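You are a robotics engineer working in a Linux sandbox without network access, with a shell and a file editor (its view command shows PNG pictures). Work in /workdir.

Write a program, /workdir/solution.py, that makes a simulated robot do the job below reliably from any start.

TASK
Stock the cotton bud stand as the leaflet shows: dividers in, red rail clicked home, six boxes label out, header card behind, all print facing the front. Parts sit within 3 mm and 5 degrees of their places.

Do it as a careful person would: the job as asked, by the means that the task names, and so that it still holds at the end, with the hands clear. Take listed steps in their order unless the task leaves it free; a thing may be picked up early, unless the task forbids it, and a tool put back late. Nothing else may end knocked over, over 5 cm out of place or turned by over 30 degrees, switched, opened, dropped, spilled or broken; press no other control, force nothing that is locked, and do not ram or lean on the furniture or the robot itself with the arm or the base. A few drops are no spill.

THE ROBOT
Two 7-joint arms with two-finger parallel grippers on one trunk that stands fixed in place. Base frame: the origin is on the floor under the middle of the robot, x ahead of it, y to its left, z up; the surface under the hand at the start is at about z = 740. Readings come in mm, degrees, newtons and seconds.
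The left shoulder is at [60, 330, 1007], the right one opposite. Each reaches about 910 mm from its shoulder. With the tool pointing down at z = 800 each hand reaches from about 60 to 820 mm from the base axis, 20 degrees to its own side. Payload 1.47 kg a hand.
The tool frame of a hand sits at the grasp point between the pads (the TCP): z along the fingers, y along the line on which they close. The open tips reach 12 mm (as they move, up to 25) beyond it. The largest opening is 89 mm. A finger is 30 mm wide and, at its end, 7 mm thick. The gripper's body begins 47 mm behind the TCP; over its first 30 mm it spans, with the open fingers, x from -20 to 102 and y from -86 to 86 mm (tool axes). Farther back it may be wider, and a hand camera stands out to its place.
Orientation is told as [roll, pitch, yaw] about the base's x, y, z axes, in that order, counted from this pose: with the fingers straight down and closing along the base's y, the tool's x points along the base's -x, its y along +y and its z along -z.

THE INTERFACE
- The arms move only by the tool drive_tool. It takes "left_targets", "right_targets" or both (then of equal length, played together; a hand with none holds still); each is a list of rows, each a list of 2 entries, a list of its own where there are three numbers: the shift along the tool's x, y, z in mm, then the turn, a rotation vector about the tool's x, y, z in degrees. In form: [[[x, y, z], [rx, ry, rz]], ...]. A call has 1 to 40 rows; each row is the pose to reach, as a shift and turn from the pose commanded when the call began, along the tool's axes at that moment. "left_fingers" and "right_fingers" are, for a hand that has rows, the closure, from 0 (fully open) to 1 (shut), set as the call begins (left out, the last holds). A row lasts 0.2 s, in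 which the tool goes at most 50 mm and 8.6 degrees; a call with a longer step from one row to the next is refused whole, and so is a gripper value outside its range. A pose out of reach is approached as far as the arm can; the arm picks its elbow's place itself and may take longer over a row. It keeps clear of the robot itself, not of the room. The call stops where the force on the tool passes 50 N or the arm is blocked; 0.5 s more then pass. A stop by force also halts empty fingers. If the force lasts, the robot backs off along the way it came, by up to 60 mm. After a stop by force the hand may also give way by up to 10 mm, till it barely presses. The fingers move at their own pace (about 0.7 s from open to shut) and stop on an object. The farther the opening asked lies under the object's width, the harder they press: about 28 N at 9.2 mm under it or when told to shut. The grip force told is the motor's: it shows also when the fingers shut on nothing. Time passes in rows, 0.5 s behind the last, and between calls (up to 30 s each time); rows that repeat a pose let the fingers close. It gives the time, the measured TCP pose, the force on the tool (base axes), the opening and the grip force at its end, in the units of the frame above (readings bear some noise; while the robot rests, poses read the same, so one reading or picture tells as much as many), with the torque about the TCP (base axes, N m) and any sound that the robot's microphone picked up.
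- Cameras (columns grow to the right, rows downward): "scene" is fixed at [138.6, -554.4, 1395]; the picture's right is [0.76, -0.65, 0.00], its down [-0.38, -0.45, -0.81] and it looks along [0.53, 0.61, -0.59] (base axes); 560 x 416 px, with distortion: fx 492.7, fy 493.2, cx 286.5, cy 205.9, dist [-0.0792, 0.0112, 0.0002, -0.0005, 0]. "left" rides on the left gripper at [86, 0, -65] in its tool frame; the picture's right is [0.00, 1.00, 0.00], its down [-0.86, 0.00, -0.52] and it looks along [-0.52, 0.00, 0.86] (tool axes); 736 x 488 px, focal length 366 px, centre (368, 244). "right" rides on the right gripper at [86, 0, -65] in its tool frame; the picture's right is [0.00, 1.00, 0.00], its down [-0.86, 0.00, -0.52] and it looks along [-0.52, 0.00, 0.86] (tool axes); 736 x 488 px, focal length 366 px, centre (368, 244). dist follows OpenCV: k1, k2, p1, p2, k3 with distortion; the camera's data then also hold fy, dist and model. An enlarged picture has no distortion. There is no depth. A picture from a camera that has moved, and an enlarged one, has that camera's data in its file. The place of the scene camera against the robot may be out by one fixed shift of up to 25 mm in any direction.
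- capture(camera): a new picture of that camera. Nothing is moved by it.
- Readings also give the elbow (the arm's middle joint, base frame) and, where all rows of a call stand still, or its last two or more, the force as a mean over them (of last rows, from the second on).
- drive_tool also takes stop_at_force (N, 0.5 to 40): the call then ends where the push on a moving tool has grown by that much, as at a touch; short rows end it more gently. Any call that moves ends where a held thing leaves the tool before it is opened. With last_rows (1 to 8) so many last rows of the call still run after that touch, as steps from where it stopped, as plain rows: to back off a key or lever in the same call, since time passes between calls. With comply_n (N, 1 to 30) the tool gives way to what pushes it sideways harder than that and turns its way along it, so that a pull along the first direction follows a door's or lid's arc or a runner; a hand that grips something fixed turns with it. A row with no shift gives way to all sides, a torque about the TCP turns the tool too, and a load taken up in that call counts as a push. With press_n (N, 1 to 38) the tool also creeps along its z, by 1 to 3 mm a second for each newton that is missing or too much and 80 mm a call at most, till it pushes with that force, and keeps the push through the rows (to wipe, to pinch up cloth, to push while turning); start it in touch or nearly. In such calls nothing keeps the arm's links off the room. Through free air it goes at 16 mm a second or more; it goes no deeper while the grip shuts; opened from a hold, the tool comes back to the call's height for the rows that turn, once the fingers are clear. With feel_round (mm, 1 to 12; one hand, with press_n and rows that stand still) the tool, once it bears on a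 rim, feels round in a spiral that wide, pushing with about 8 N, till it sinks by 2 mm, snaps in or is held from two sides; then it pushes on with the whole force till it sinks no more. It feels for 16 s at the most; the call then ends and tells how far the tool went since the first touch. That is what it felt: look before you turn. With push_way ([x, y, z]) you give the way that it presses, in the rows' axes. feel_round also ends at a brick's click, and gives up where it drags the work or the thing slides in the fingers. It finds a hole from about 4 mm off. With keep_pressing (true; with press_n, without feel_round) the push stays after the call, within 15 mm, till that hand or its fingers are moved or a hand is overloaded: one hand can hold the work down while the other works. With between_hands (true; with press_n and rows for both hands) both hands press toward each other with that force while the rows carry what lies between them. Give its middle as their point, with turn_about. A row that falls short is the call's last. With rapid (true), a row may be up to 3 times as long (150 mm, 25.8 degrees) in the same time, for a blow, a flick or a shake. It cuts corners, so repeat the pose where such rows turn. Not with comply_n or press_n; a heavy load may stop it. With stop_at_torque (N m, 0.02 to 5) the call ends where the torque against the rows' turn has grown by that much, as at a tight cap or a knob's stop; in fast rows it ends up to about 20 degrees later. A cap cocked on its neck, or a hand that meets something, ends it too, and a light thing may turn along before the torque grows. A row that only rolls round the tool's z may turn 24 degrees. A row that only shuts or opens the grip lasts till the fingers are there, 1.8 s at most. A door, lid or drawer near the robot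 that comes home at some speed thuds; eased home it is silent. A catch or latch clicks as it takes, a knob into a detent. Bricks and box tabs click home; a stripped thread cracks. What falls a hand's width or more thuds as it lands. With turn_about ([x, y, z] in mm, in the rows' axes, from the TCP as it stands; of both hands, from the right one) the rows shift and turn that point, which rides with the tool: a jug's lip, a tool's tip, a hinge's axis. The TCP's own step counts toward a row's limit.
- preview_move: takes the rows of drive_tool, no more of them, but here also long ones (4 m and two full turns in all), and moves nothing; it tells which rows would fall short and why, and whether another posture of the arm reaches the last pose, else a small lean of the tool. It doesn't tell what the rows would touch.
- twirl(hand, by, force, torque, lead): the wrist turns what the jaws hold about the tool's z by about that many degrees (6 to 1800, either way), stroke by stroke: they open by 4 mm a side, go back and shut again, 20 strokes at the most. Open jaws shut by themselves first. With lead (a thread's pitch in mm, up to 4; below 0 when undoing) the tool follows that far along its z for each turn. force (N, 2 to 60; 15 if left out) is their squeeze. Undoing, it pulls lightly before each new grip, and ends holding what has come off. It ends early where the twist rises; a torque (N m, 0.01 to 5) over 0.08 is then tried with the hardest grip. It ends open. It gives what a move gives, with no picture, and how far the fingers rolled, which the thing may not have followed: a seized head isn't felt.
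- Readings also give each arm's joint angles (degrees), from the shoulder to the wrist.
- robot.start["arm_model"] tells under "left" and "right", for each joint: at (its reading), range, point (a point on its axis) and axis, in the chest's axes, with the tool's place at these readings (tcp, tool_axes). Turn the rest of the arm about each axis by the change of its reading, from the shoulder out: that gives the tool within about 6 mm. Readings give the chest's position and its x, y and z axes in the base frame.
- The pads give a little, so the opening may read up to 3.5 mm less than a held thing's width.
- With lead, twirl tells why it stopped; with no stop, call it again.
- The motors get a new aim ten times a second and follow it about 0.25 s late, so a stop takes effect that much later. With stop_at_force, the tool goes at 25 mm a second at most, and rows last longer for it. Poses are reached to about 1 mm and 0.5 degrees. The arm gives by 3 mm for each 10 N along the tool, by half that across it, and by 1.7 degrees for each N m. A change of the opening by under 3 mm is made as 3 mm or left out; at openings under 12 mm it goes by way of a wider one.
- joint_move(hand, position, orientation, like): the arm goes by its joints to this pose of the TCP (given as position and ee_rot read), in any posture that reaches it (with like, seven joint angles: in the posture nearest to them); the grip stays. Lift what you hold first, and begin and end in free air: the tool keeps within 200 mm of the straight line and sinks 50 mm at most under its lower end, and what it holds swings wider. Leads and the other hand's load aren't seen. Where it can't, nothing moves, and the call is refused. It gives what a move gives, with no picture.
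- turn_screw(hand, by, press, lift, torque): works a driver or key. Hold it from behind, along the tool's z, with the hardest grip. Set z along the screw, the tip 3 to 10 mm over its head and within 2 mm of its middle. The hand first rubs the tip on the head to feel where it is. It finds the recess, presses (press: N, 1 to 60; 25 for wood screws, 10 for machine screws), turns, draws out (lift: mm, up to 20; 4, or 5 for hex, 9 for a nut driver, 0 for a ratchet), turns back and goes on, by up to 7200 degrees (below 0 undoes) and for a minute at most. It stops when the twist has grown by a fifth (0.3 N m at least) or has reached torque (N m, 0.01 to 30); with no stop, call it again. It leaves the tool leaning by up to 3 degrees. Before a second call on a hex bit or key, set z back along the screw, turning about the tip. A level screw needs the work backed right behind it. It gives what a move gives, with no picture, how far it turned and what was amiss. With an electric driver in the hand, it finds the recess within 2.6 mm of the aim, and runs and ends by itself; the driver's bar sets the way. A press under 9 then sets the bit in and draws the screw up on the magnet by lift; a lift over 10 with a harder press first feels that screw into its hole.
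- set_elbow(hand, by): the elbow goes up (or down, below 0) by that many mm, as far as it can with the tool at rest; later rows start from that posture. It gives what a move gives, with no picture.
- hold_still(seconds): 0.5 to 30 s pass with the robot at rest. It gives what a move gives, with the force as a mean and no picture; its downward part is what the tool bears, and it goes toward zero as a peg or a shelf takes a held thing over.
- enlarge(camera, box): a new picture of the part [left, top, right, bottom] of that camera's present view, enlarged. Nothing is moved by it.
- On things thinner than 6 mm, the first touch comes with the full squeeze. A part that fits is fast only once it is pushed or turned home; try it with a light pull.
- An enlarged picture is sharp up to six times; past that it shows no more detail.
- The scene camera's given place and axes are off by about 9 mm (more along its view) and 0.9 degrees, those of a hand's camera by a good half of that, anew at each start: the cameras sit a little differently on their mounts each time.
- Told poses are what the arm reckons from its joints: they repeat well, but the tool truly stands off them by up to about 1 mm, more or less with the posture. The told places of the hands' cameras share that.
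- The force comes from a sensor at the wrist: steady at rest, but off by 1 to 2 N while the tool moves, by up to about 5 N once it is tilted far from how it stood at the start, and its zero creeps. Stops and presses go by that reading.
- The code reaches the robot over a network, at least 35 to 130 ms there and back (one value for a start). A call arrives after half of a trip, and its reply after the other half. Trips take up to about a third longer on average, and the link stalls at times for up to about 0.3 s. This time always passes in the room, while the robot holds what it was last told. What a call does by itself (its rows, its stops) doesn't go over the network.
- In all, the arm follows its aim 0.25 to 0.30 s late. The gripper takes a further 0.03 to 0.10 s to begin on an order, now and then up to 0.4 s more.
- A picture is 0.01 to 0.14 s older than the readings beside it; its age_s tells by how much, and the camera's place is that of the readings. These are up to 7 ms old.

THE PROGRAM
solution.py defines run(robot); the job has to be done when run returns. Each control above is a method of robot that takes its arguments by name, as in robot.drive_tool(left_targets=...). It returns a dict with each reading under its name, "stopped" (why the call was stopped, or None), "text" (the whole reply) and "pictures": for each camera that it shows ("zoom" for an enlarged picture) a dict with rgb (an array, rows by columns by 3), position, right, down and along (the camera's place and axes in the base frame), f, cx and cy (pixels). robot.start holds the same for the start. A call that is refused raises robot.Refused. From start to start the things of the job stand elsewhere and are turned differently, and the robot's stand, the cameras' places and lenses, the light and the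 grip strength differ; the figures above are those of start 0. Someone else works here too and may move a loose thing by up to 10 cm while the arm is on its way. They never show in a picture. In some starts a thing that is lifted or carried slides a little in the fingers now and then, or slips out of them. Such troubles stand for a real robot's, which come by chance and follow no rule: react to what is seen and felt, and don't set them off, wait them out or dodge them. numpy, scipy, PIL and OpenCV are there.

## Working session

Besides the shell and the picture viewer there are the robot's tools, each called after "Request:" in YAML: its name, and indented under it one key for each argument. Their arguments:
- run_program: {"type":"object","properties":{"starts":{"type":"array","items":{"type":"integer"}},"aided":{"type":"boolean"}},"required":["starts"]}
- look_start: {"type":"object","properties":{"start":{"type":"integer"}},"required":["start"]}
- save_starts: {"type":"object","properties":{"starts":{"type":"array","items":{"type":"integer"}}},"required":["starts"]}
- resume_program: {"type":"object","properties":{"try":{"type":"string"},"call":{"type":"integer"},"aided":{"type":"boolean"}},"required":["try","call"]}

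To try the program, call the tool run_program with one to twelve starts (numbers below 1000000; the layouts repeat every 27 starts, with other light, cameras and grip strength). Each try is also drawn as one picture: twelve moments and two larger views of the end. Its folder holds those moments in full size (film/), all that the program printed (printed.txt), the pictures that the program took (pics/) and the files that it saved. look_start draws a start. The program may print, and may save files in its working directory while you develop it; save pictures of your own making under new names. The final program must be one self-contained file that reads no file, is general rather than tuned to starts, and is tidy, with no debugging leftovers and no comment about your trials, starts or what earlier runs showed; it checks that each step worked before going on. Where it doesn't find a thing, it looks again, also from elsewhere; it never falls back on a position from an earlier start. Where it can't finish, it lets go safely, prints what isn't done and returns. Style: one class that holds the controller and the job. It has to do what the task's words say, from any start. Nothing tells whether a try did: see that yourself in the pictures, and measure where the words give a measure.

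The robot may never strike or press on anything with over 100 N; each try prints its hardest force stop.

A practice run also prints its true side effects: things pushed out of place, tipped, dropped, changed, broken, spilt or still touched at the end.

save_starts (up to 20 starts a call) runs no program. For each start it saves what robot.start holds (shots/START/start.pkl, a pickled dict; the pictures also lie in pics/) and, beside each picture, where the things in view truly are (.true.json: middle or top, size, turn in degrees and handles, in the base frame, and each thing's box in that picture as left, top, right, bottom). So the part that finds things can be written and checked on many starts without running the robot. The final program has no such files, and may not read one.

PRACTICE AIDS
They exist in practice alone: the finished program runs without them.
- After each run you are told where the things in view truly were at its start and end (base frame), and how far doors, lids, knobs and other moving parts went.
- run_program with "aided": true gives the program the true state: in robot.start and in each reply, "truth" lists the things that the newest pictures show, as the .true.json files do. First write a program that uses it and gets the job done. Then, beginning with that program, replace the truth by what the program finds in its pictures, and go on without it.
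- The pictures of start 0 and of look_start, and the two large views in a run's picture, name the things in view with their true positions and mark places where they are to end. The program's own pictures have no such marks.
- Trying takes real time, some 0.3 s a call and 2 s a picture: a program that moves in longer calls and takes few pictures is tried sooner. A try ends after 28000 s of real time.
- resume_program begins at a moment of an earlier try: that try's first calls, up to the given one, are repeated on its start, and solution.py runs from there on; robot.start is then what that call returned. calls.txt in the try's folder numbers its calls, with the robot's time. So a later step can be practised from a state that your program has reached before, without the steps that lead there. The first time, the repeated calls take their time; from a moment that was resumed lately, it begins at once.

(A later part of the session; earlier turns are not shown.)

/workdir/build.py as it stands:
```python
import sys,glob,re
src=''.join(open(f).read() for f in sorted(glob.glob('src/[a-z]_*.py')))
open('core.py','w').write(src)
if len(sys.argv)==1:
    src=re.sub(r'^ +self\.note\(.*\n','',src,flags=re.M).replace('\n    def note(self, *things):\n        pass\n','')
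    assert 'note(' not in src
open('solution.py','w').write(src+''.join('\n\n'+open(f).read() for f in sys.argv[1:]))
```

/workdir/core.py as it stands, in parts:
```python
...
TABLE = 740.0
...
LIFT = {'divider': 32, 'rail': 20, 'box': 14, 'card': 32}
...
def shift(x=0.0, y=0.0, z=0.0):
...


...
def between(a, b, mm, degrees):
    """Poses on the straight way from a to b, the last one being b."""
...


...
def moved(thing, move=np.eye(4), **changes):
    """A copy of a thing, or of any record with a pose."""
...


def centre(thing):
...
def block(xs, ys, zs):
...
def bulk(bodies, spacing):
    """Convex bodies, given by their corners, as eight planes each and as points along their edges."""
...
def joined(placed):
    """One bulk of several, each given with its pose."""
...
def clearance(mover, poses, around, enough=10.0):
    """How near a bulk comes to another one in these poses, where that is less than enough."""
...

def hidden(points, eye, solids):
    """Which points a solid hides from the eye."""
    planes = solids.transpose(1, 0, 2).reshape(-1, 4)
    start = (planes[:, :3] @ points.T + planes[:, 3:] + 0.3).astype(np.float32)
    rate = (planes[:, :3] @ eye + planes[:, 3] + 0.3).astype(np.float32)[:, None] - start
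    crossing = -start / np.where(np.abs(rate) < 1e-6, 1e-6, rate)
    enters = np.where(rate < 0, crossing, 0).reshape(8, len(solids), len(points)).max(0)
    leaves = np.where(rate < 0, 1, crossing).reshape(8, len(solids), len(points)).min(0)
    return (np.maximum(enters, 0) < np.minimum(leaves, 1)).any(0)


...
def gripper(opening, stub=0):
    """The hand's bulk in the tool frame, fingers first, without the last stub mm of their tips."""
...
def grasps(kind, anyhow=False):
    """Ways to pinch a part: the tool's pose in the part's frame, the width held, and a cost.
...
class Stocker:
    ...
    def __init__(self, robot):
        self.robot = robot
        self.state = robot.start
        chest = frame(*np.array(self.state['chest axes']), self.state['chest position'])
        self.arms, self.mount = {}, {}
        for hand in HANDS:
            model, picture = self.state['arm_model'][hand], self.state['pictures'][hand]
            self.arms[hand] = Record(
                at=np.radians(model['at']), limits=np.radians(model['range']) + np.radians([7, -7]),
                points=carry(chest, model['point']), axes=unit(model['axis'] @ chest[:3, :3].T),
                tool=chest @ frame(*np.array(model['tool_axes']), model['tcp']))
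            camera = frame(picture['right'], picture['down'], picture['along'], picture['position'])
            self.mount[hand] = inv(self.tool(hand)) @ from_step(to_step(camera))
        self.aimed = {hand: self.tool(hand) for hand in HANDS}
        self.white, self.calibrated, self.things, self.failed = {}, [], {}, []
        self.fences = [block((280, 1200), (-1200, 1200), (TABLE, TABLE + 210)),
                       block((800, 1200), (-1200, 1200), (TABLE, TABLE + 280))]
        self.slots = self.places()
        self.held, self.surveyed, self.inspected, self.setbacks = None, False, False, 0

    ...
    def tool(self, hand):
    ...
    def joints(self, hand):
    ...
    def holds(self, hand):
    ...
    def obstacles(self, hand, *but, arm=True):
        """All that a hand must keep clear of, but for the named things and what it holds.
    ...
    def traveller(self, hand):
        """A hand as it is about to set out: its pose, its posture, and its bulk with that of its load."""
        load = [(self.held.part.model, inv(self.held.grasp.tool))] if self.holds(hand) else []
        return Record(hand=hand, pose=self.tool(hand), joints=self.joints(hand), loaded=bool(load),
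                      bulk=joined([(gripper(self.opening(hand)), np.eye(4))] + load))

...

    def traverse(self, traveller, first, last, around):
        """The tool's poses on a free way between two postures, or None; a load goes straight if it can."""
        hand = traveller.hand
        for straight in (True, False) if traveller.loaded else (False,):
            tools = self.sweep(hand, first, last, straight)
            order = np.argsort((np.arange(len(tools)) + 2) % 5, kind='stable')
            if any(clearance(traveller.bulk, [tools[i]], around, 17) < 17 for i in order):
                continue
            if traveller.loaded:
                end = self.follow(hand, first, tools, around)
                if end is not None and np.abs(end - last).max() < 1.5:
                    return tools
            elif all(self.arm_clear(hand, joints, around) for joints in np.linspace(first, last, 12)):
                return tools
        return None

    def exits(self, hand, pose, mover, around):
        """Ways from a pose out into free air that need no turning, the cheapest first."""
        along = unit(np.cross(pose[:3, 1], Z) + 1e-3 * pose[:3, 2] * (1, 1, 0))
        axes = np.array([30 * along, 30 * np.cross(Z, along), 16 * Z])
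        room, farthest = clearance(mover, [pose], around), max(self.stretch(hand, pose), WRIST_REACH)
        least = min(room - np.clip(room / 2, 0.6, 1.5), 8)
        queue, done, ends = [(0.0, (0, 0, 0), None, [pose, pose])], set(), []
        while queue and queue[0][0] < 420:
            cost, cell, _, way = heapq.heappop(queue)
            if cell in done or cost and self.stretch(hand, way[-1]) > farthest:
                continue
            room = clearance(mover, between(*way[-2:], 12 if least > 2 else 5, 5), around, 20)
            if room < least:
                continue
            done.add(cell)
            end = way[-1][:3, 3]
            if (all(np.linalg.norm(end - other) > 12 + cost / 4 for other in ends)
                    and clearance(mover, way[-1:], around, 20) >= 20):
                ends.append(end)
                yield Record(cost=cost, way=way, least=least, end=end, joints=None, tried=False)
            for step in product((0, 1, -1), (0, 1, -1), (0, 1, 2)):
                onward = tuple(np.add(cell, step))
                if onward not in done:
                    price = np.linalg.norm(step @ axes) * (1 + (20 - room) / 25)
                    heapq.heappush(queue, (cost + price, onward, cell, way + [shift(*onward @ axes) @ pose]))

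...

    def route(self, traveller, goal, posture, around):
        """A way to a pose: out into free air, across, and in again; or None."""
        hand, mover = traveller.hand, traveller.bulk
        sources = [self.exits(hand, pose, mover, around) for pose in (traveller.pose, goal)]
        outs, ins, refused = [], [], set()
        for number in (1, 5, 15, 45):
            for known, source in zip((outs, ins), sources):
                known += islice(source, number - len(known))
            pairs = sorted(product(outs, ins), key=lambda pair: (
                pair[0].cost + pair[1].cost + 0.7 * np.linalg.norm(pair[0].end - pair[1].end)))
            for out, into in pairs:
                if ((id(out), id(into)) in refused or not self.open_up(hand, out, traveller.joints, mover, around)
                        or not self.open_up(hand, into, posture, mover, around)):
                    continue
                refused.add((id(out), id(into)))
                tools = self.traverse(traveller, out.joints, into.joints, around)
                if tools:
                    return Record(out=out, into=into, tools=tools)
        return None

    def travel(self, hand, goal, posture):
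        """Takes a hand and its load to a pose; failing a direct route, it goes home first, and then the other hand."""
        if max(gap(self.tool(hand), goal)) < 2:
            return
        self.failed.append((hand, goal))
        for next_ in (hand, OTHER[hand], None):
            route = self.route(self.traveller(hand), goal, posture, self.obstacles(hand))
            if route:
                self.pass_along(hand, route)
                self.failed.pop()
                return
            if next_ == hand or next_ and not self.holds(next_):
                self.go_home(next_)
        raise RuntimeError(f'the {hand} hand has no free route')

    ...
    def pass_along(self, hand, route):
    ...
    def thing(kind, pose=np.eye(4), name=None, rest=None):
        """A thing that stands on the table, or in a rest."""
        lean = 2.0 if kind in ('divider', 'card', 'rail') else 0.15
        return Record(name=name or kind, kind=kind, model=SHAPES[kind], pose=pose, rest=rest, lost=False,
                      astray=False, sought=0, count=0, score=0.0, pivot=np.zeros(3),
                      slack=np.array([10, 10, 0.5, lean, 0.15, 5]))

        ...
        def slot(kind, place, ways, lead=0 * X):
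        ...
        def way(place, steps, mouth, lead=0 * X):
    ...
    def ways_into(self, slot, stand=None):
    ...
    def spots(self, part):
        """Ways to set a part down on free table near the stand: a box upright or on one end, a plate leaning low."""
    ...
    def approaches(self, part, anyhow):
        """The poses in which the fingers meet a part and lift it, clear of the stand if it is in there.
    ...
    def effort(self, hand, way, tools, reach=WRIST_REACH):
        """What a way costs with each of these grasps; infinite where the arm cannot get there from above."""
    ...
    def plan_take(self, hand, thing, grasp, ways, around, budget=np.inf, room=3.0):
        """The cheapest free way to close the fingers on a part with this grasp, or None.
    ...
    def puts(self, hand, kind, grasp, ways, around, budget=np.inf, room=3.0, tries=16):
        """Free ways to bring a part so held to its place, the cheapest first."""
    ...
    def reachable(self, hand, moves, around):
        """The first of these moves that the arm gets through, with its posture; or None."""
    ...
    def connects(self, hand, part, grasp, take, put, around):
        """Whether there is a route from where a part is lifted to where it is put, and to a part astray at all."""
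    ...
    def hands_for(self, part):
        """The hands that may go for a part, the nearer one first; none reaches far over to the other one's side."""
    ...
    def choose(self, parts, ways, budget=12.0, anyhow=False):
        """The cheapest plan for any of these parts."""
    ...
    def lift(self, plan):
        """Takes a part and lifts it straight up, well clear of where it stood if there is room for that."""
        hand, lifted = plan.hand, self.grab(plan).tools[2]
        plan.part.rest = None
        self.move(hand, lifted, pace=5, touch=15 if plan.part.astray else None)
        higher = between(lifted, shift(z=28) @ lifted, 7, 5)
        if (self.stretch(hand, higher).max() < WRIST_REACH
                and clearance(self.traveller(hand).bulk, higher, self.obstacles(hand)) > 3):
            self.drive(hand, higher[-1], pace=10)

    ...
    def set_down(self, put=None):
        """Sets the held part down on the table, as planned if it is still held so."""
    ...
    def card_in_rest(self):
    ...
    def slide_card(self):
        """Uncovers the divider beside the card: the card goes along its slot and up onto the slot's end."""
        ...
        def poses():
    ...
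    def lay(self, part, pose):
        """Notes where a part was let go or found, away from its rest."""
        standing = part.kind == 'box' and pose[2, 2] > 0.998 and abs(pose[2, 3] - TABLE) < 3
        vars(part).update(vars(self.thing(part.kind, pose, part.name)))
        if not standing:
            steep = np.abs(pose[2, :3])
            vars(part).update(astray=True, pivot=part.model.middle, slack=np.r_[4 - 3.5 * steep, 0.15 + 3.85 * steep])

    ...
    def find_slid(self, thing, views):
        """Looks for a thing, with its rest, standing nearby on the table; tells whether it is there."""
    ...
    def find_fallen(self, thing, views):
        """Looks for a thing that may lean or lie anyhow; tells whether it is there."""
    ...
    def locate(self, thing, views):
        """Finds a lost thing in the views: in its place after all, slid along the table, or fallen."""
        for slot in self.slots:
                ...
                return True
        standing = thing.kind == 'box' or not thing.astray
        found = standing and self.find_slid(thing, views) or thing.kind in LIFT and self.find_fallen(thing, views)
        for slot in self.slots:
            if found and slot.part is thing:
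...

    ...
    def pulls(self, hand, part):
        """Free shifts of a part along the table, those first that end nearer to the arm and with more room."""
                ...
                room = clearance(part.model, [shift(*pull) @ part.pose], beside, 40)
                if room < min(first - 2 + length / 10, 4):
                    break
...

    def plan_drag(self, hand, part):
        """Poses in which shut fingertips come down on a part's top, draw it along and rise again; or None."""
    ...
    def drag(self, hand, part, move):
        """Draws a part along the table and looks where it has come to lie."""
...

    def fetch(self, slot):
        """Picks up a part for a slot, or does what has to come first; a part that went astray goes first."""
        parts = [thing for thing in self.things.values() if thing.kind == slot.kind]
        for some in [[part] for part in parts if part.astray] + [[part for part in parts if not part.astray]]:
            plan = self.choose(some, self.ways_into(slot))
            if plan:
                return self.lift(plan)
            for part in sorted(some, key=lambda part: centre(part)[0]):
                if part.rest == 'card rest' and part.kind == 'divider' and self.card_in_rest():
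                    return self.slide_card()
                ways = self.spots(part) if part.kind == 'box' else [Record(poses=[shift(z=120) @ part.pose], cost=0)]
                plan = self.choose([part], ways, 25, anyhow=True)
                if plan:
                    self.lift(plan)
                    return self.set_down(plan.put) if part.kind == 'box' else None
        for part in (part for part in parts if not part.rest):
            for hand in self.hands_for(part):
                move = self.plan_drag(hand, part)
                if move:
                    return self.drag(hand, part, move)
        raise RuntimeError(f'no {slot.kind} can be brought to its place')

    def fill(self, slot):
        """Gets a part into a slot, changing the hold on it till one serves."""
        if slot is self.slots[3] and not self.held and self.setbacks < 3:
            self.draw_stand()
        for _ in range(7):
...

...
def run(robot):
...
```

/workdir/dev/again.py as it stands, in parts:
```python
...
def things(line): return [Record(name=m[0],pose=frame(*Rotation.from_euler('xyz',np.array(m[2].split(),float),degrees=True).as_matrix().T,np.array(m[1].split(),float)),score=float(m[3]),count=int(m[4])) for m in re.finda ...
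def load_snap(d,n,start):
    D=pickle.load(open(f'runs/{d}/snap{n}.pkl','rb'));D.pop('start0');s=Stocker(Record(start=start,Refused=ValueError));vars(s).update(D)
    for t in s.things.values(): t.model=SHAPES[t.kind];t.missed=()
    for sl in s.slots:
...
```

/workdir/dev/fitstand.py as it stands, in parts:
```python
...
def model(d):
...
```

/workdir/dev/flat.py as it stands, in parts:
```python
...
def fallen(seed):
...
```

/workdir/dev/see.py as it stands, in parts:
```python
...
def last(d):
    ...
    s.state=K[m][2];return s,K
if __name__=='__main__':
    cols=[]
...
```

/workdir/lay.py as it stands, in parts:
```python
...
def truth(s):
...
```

View /workdir/m.png

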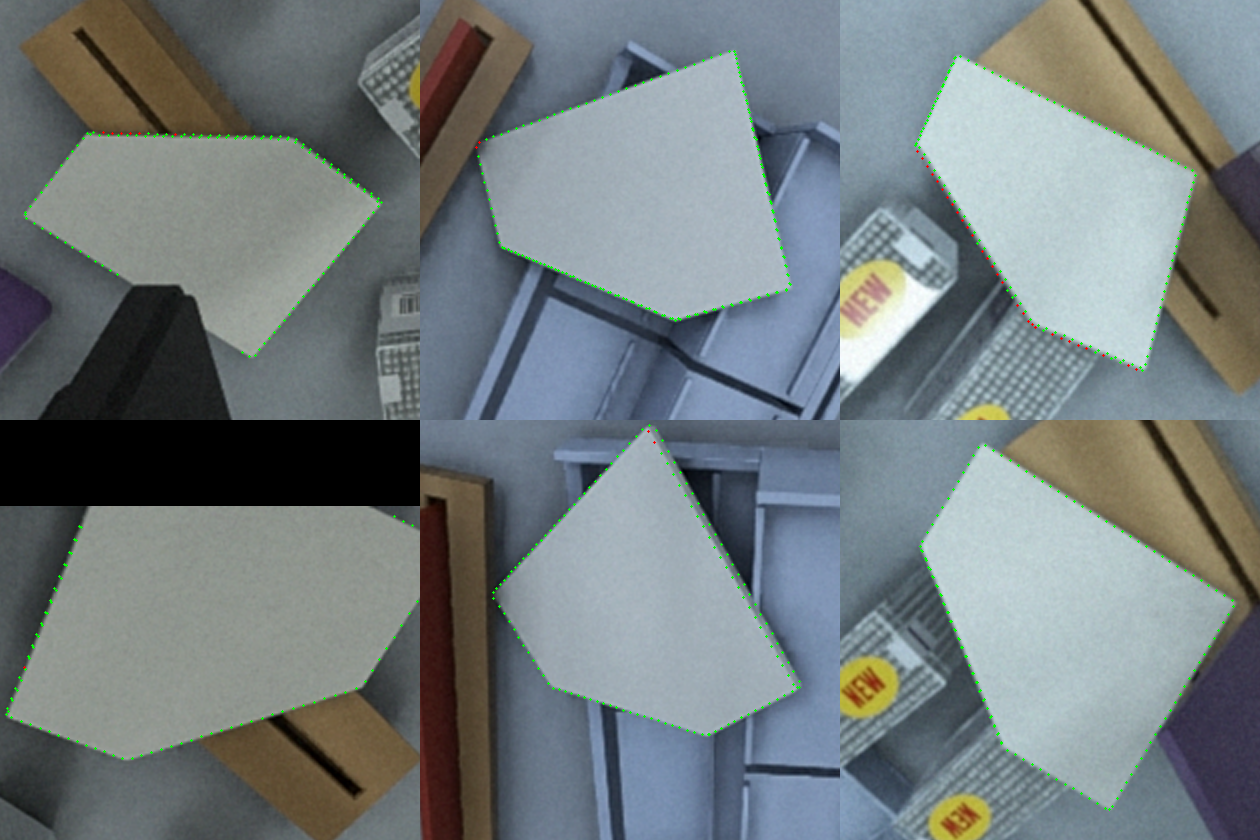

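```bash
cd /workdir && export OMP_NUM_THREADS=1 OPENBLAS_NUM_THREADS=1; cat > dev/why.py <<'E'
"""python -m dev.why run... : at which stage the grasps of the astray part drop out"""
from dev.see import *
from collections import Counter
def why(s,p):
    ways=s.spots(p) if p.kind=='box' else [Record(poses=[shift(z=120)@p.pose],cost=0)]
    for h in s.hands_for(p):
        around=s.obstacles(h,p.name,arm=False);A=s.approaches(p,True);C=Counter();own=joined([(p.model,p.pose)])
        for g in grasps(p.kind,True):
            k='edge' if g.width>p.model.thickness else 'face'
            if not np.isfinite(min(s.effort(h,w,g.tool) for w in A)): continue
            if not np.isfinite(min(s.effort(h,w,g.tool) for w in ways)): C[k,'put effort']+=1;continue
            t=s.plan_take(h,p,g,A,around)
            if not t:
                c=clearance(gripper(g.width,5*(g.depth<6)),[A[0].poses[0]@g.tool],around);C[k,'take','closed' if c<3 else 'open']+=1;continue
            put=next(s.puts(h,p.kind,g,ways,around),None)
            if not put: C[k,'put']+=1;continue
            if not s.reachable(h,[t],around): C[k,'ik take']+=1;continue
            if not s.reachable(h,[put],around): C[k,'ik put']+=1;continue
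            if C[k,'route']+C[k,'ok']>5: C[k,'more']+=1;continue
            C[k,'ok' if s.connects(h,p,g,t,put,around) else 'route']+=1
        print(p.name,h,dict(C))
if __name__=='__main__':
    for d in sys.argv[1:]:
        s,K=last(d);s.failed=[]
        for p in s.things.values():
            if p.astray: why(s,p)
E
python -m dev.why 045_start98 045_start99 045_start102; python - <<'E'
from dev.off import *
from collections import Counter
print(Counter((g.width,g.depth) for g in grasps('divider',True) if g.width>4))
E
```

```text
right divider right {('edge', 'take', 'closed'): 137}
box 1 left {('edge', 'put effort'): 410, ('edge', 'ok'): 6, ('edge', 'ik put'): 80, ('edge', 'take', 'closed'): 522, ('edge', 'put'): 131, ('edge', 'more'): 361, ('edge', 'take', 'open'): 43, ('edge', 'ik take'): 9}
box 2 left {('edge', 'take', 'closed'): 542, ('edge', 'take', 'open'): 65, ('edge', 'put effort'): 410, ('edge', 'put'): 132, ('edge', 'ok'): 6, ('edge', 'more'): 314, ('edge', 'ik put'): 124}
left divider left {('face', 'take', 'closed'): 186, ('edge', 'take', 'closed'): 114}
left divider right {('face', 'take', 'closed'): 98, ('edge', 'put effort'): 10, ('edge', 'take', 'closed'): 76}
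left divider left {('face', 'put effort'): 12, ('face', 'take', 'closed'): 984, ('edge', 'take', 'closed'): 138}
Counter({(77, 15): 16, (70, 10): 16, (77, 10): 12, (77, 12): 12, (77, 18): 12, (77, 26): 12, (77, 34): 12, (70, 12): 12, (70, 15): 12, (70, 18): 12, (70, 26): 12, (70, 34): 12, (75, 15): 12, (75, 18): 12, (75, 26): 12, (71, 26): 12, (75, 10): 8, (75, 12): 8, (67, 15): 8, (74, 10): 8, (74, 12): 8, (79, 18): 8, (75, 42): 6, (77, 3.5): 4, (70, 3.5): 4, (63, 15): 4, (67, 10): 4, (67, 12): 4, (67, 18): 4, (67, 26): 4, (71, 12): 4, (71, 15): 4, (71, 18): 4, (69, 18): 4, (76, 12): 4, (79, 15): 4, (75, 34): 4, (73, 10): 4, (68, 3.5): 4, (72, 12): 4, (74, 15): 4, (76, 18): 4, (64, 26): 2, (69, 34): 2})
```

```bash
cd /workdir && export OMP_NUM_THREADS=1 OPENBLAS_NUM_THREADS=1; cat > t5.py <<'E'
from dev.see import *
for d in ('045_start98','045_start99','045_start102'):
    s,K=last(d);s.failed=[];p=[t for t in s.things.values() if t.astray and t.kind=='divider'][0];h=s.hands_for(p)[0];A=s.approaches(p,True)
    parts={t.name:joined([(t.model,t.pose)]) for t in s.things.values() if t is not p};parts['fence']=bulk(s.fences,1e4);parts['table']=bulk([block((150,1500),(-1500,1500),(0,TABLE))],1e4)
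    R=[]
    for g in grasps('divider',True):
        if np.isfinite(s.effort(h,A[0],g.tool)):
            c={k:round(float(clearance(gripper(g.width,5*(g.depth<6)),[p.pose@g.tool],b)),1) for k,b in parts.items()}
            R.append((min(c.values()),g.width,g.depth,{k:v for k,v in c.items() if v<6}))
    print(d,[f.round().tolist() for f in (s.fences[0].min(0),s.fences[1].max(0))]);R.sort(key=lambda r:-r[0])
    for r in R[:8:2]+[r for r in R if r[2]<6][:8:2]: print('  ',r[1:])
E
python t5.py; python - <<'E'
from lay import *
import json,glob
for s in range(27):
    T=truth(s);g=lambda n:[t for t in T if n in t['name']]
    dv=min(t['centre'][1] for t in g('divider'));cd=g('header')[0]['centre'][1]
    o=[t for t in T if t['centre'][1]<dv-30 and 'rest' not in t['name']];l=[t for t in T if t['centre'][1]>cd+30]
    n=max(o,key=lambda t:t['centre'][1],default=None);m=min(l,key=lambda t:t['centre'][1],default=None)
    print(s,n and (n['name'][:8],round(dv-n['centre'][1]),n['size']),m and (m['name'][:8],round(m['centre'][1]-cd)),end=' | ')
E
```

```text
045_start98 [[280.0, 571.0, 740.0], [1200.0, -459.0, 850.0]]
   (75, 10, {'divider rest': -12.2, 'fence': -16.9})
   (75, 12, {'divider rest': -13.9, 'fence': -17.4})
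   (71, 12, {'divider rest': -14.8, 'fence': -17.7})
   (75, 15, {'divider rest': -13.5, 'fence': -18.2})
   (77, 3.5, {'divider rest': 5.5, 'fence': -22.7})
   (70, 3.5, {'divider rest': 5.5, 'fence': -23.4})
   (68, 3.5, {'divider rest': -8.3, 'fence': -54.4})
045_start99 [[280.0, 621.0, 740.0], [1200.0, -426.0, 850.0]]
   (4, 26, {'stand': 1.1, 'card': 4.4})
   (77, 10, {'stand': 2.3, 'rail rest': 0.8, 'rail': 2.9, 'table': 3.2})
   (77, 12, {'stand': 0.8, 'rail rest': 0.8, 'rail': 2.9, 'table': 1.3})
   (4, 34, {'stand': 0.1, 'card rest': 5.3, 'card': 1.7})
   (77, 3.5, {'rail rest': 0.4, 'rail': -0.7})
   (70, 3.5, {'rail rest': -4.7, 'rail': -1.0})
045_start102 [[280.0, 496.0, 740.0], [1200.0, -493.0, 850.0]]
   (70, 3.5, {'card rest': -3.5, 'card': -1.1})
   (4, 10, {'box 5': -4.4, 'box 6': -2.6})
   (77, 3.5, {'card rest': -4.4, 'card': -1.9})
   (4, 10, {'box 5': -4.8})
   (70, 3.5, {'card rest': -3.5, 'card': -1.1})
   (77, 3.5, {'card rest': -4.4, 'card': -1.9})
   (68, 3.5, {'box 3': 2.8, 'box 6': 4.9, 'card rest': -14.9})
0 None None | 1 None ('large wa', 228) | 2 None ('large wa', 246) | 3 ('wild fig', 136, [44.0, 44.0, 105.0]) None | 4 None None | 5 ('wild fig', 108, [44.0, 44.0, 105.0]) None | 6 ('almond t', 167, [44.0, 44.0, 105.0]) None | 7 ('wild fig', 131, [44.0, 44.0, 105.0]) None | 8 ('almond t', 114, [44.0, 44.0, 105.0]) None | 9 None ('large wa', 254) | 10 ('almond t', 117, [44.0, 44.0, 105.0]) None | 11 None None | 12 ('wild fig', 113, [44.0, 44.0, 105.0]) ('large wa', 263) | 13 ('wild fig', 106, [44.0, 44.0, 105.0]) None | 14 ('wild fig', 162, [44.0, 44.0, 105.0]) None | 15 ('almond t', 125, [44.0, 44.0, 105.0]) None | 16 None None | 17 ('almond t', 150, [44.0, 44.0, 105.0]) None | 18 ('wild fig', 124, [44.0, 44.0, 105.0]) None | 19 ('almond t',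 127, [44.0, 44.0, 105.0]) None | 20 None ('large wa', 237) | 21 ('wild fig', 157, [44.0, 44.0, 105.0]) None | 22 ('almond t', 158, [44.0, 44.0, 105.0]) None | 23 ('almond t', 289, [60.0, 3.0, 52.0]) ('large wa', 229) | 24 None None | 25 None None | 26 None ('large wa', 268) | 
```

```bash
cd /workdir && export OMP_NUM_THREADS=1 OPENBLAS_NUM_THREADS=1; cat > t6.py <<'E'
from dev.sub import *
# where a part was taken from
sub('f','''        plan.part.rest = None
''','''        plan.part.before, plan.part.rest = moved(plan.part), None
''')
sub('g','''        """Finds a lost thing in the views: in its place after all, slid along the table, or fallen."""''','''        """Finds a lost thing in the views: in its place after all, standing as before, or fallen."""''')
sub('g','''        standing = thing.kind == 'box' or not thing.astray
        found = standing and self.find_slid(thing, views) or thing.kind in LIFT and self.find_fallen(thing, views)
''','''        former = thing.before if thing.astray and thing.kind != 'box' else thing
        found = self.find_slid(former, views) or thing.kind in LIFT and self.find_fallen(thing, views)
''')
sub('g','''        vars(part).update(vars(self.thing(part.kind, pose, part.name)))
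''','''        vars(part).update(vars(self.thing(part.kind, pose, part.name)), before=part.before or moved(part))
''')
sub('d','''astray=False, sought=0, count=0''','''astray=False, before=None, sought=0, count=0''')
# sag
sub('b','''        return Record(hand=hand, pose=self.tool(hand), joints=self.joints(hand), loaded=bool(load),''','''        return Record(hand=hand, pose=self.tool(hand), joints=self.joints(hand), loaded=bool(load),''')
sub('b','''    def traverse(self, traveller, first, last, around):''','''    def traverse(self, traveller, first, last, around, sag):''')
sub('b','''clearance(traveller.bulk, [tools[i]], around, 17) < 17 for i in order):''','''not in_free_air(traveller.bulk, tools[i], around, 17, sag) for i in order):''')
sub('b','''    def exits(self, hand, pose, mover, around):''','''    def exits(self, hand, pose, mover, around, sag):''')
sub('b','''                    and clearance(mover, way[-1:], around, 20) >= 20):''','''                    and in_free_air(mover, way[-1], around, 20, sag)):''')
sub('b','''    def route(self, traveller, goal, posture, around):
        """A way to a pose: out into free air, across, and in again; or None."""''','''    def route(self, traveller, goal, posture, around, sag=0):
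        """A way to a pose: out into free air, across with sag mm more room below, and in again; or None."""''')
sub('b','''self.exits(hand, pose, mover, around) for pose''','''self.exits(hand, pose, mover, around, sag) for pose''')
sub('b','''self.traverse(traveller, out.joints, into.joints, around)''','''self.traverse(traveller, out.joints, into.joints, around, sag)''')
sub('b','''            route = self.route(self.traveller(hand), goal, posture, self.obstacles(hand))
            if route:
                self.pass_along(hand, route)
                self.failed.pop()''','''            trip = self.traveller(hand), goal, posture, self.obstacles(hand)
            route = self.holds(hand) and self.route(*trip, sag=18) or self.route(*trip)
            if route:
                self.pass_along(hand, route)
                self.failed.pop()''')
sub('a','''def hidden(points''','''def in_free_air(mover, pose, around, room, sag):
    """Whether a bulk has so much room all round, even if it hangs lower by sag."""
    return all(clearance(mover, [shift(z=-drop) @ pose], around, room) >= room for drop in {0, sag})


def hidden(points''')
# pulls, staging
sub('g','''                if room < min(first - 2 + length / 10, 4):''','''                if room < min(first - 3, 4):''')
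between('h','''    def fetch(''','''    def fill(''','''    def fetch(self, slot):
        """Picks up a part for a slot, or does what has to come first; a part that went astray goes first."""
        parts = [thing for thing in self.things.values() if thing.kind == slot.kind]
        for some in [[part] for part in parts if part.astray] + [[part for part in parts if not part.astray]]:
            plan = self.choose(some, self.ways_into(slot))
            if plan:
                return self.lift(plan)
            some = sorted((part for part in some if part.astray or self.staged.count(part.name) < 3),
                          key=lambda part: centre(part)[0])
            for part in some:
                if part.rest == 'card rest' and part.kind == 'divider' and self.card_in_rest():
                    return self.slide_card()
                ways = self.spots(part) if part.kind == 'box' else [Record(poses=[shift(z=120) @ part.pose], cost=0)]
                plan = self.choose([part], ways, 25, anyhow=True)
                if plan:
                    self.staged += [part.name] * (not part.astray)
                    self.lift(plan)
                    return self.set_down(plan.put) if part.kind == 'box' else None
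            for part in (part for part in some if not part.rest):
                for hand in self.hands_for(part):
                    move = self.plan_drag(hand, part)
                    if move:
                        return self.drag(hand, part, move)
        raise RuntimeError(f'no {slot.kind} can be brought to its place')

''')
sub('b','''self.white, self.calibrated, self.things, self.failed = {}, [], {}, []''','''self.white, self.things, self.calibrated, self.failed, self.staged = {}, {}, [], [], []''')
E
python t6.py && python build.py dev/rec.py dev/try1.py && python dev/lint.py | sed -n 5,8p; awk 'length>120' core.py
sed -i 's/    for t in s.things.values(): t.model=SHAPES\[t.kind\];t.missed=()$/    for t in s.things.values(): t.model=SHAPES[t.kind];vars(t).setdefault("before",None)/' dev/again.py
cat > t5.py <<'E'
from dev.see import *
for d in ('045_start98','045_start99','045_start102','045_start100'):
    s,K=last(d);s.failed=[];p=[t for t in s.things.values() if t.astray and t.kind!='box'][0]
    for h in s.hands_for(p):
        m=s.plan_drag(h,p);print(d,h,[x.round() for x in s.pulls(h,p)[:3]],m and m.pull.round())
E
python t5.py
```

```text
unused method __init__
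undefined set()
fit long 56
places long 46
045_start98 right [array([-50.,   0.,   0.]), array([-47.,  17.,   0.]), array([-38.,  32.,   0.])] [-50.   0.   0.]
045_start99 left [array([ 24., 138.,   0.]), array([ 9., 49.,  0.]), array([16., 89.,  0.])] [ 24. 138.   0.]
045_start99 right [array([ 16., -89.,   0.]), array([ -9., -49.,   0.]), array([  9., -49.,   0.])] [ 16. -89.   0.]
045_start102 left [array([-107.,   90.,    0.]), array([-132.,   48.,    0.]), array([-45.,  78.,   0.])] [-107.   90.    0.]
045_start100 left [array([-38.,  32.,   0.]), array([47., 17.,  0.]), array([38., 32.,  0.])] [-38.  32.   0.]
```

```bash
cd /workdir && ls && wc -l src/*.py && cat dev/chaos.py && ls runs 2>/dev/null | tail -5
```

```text
build.py
core.py
dev
ev.sh
lay.png
lay.py
lg.sh
m.png
m2.png
m3.png
o.png
o1
o2
old
p
pics
res.sh
runs
shots
solution.py
src
start0
t.py
t2.py
t3.py
t4.py
t5.py
t6.py
tab.py
   412 src/a_shapes.py
   385 src/b_motion.py
   226 src/c_vision.py
   207 src/d_finding.py
   211 src/e_planning.py
   307 src/f_hands.py
   366 src/g_mending.py
   143 src/h_job.py
  2257 total
class Chaos(Dev):
    """practice only: lets parts fall on their way"""
    def glide(s, hand, way, touch=None, opening=None):
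        i = sum(slot.sits is not None for slot in s.slots)
        if not (s.holds(hand) and i in s.todo): return super().glide(hand, way, touch, opening)
        steps = np.cumsum([gap(a, b)[0] for a, b in zip([s.aimed[hand]] + way, way)])
        if steps[-1] < s.todo[i]:
            s.todo[i] -= steps[-1]
            return super().glide(hand, way, touch, opening)
        k = int(np.argmax(steps >= s.todo.pop(i))) + 1; held = s.held
        s.play(hand, way[:k]); s.held = None
        s.play(hand, (way[k:] + way[-1:] * 3)[:3], opening=held.grasp.width + 8)
        s.note('DROP', held.part, k, len(way)); s.held = held; s.fingers(hand, 0)
def run(robot):
    s = begin(robot, Chaos)
    if not RESUME:
        rng = np.random.default_rng(int(abs(s.robot.start['pictures']['scene']['f']) * 1000) + SEED)
        s.todo = {int(rng.choice(some)): round(float(rng.uniform(*span))) for some, span in SETS}; print('drops', s.todo)
    try: s.work()
    finally: print('cpu', round(time.process_time()), 'calls', s.robot.n)
SEED = 0
SETS = [((0, 1, 2), (3, 70)), ((3, 4, 5, 6, 7, 8), (20, 400)), ((9,), (3, 45))]
045_start94
045_start96
045_start97
045_start98
045_start99
```

```bash
cd /workdir && cat dev/try1.py | head -80 && python build.py dev/rec.py dev/try1.py && wc -l solution.py
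```

```text
RESUME = None
import os, builtins
cv2.setNumThreads(1)
try:
    import threadpoolctl; threadpoolctl.threadpool_limits(1)
except Exception: pass
class Dev(Stocker):
    def note(s, *a): s.robot.say('#', *map(desc, a))
    def advance(s):
        snap(s, s.robot)
        try: return super().advance()
        except Exception: s.note(traceback.format_exc(-3)); raise
def begin(robot, cls):
    r = Rec(robot)
    if RESUME:
        d = pickle.load(open(RESUME, 'rb')); r.start = d.pop('start0'); r.n = int(RESUME.split('snap')[1][:-4])
        s = cls(r); vars(s).update(d); s.state = robot.start
        s.settle(); s.aimed = {h: s.tool(h) for h in HANDS}
    else: s = cls(r)
    return s
def run(robot):
    s = begin(robot, Dev)
    try: s.work()
    finally: print('cpu', round(time.process_time()), 'calls', s.robot.n)
2317 solution.py
```

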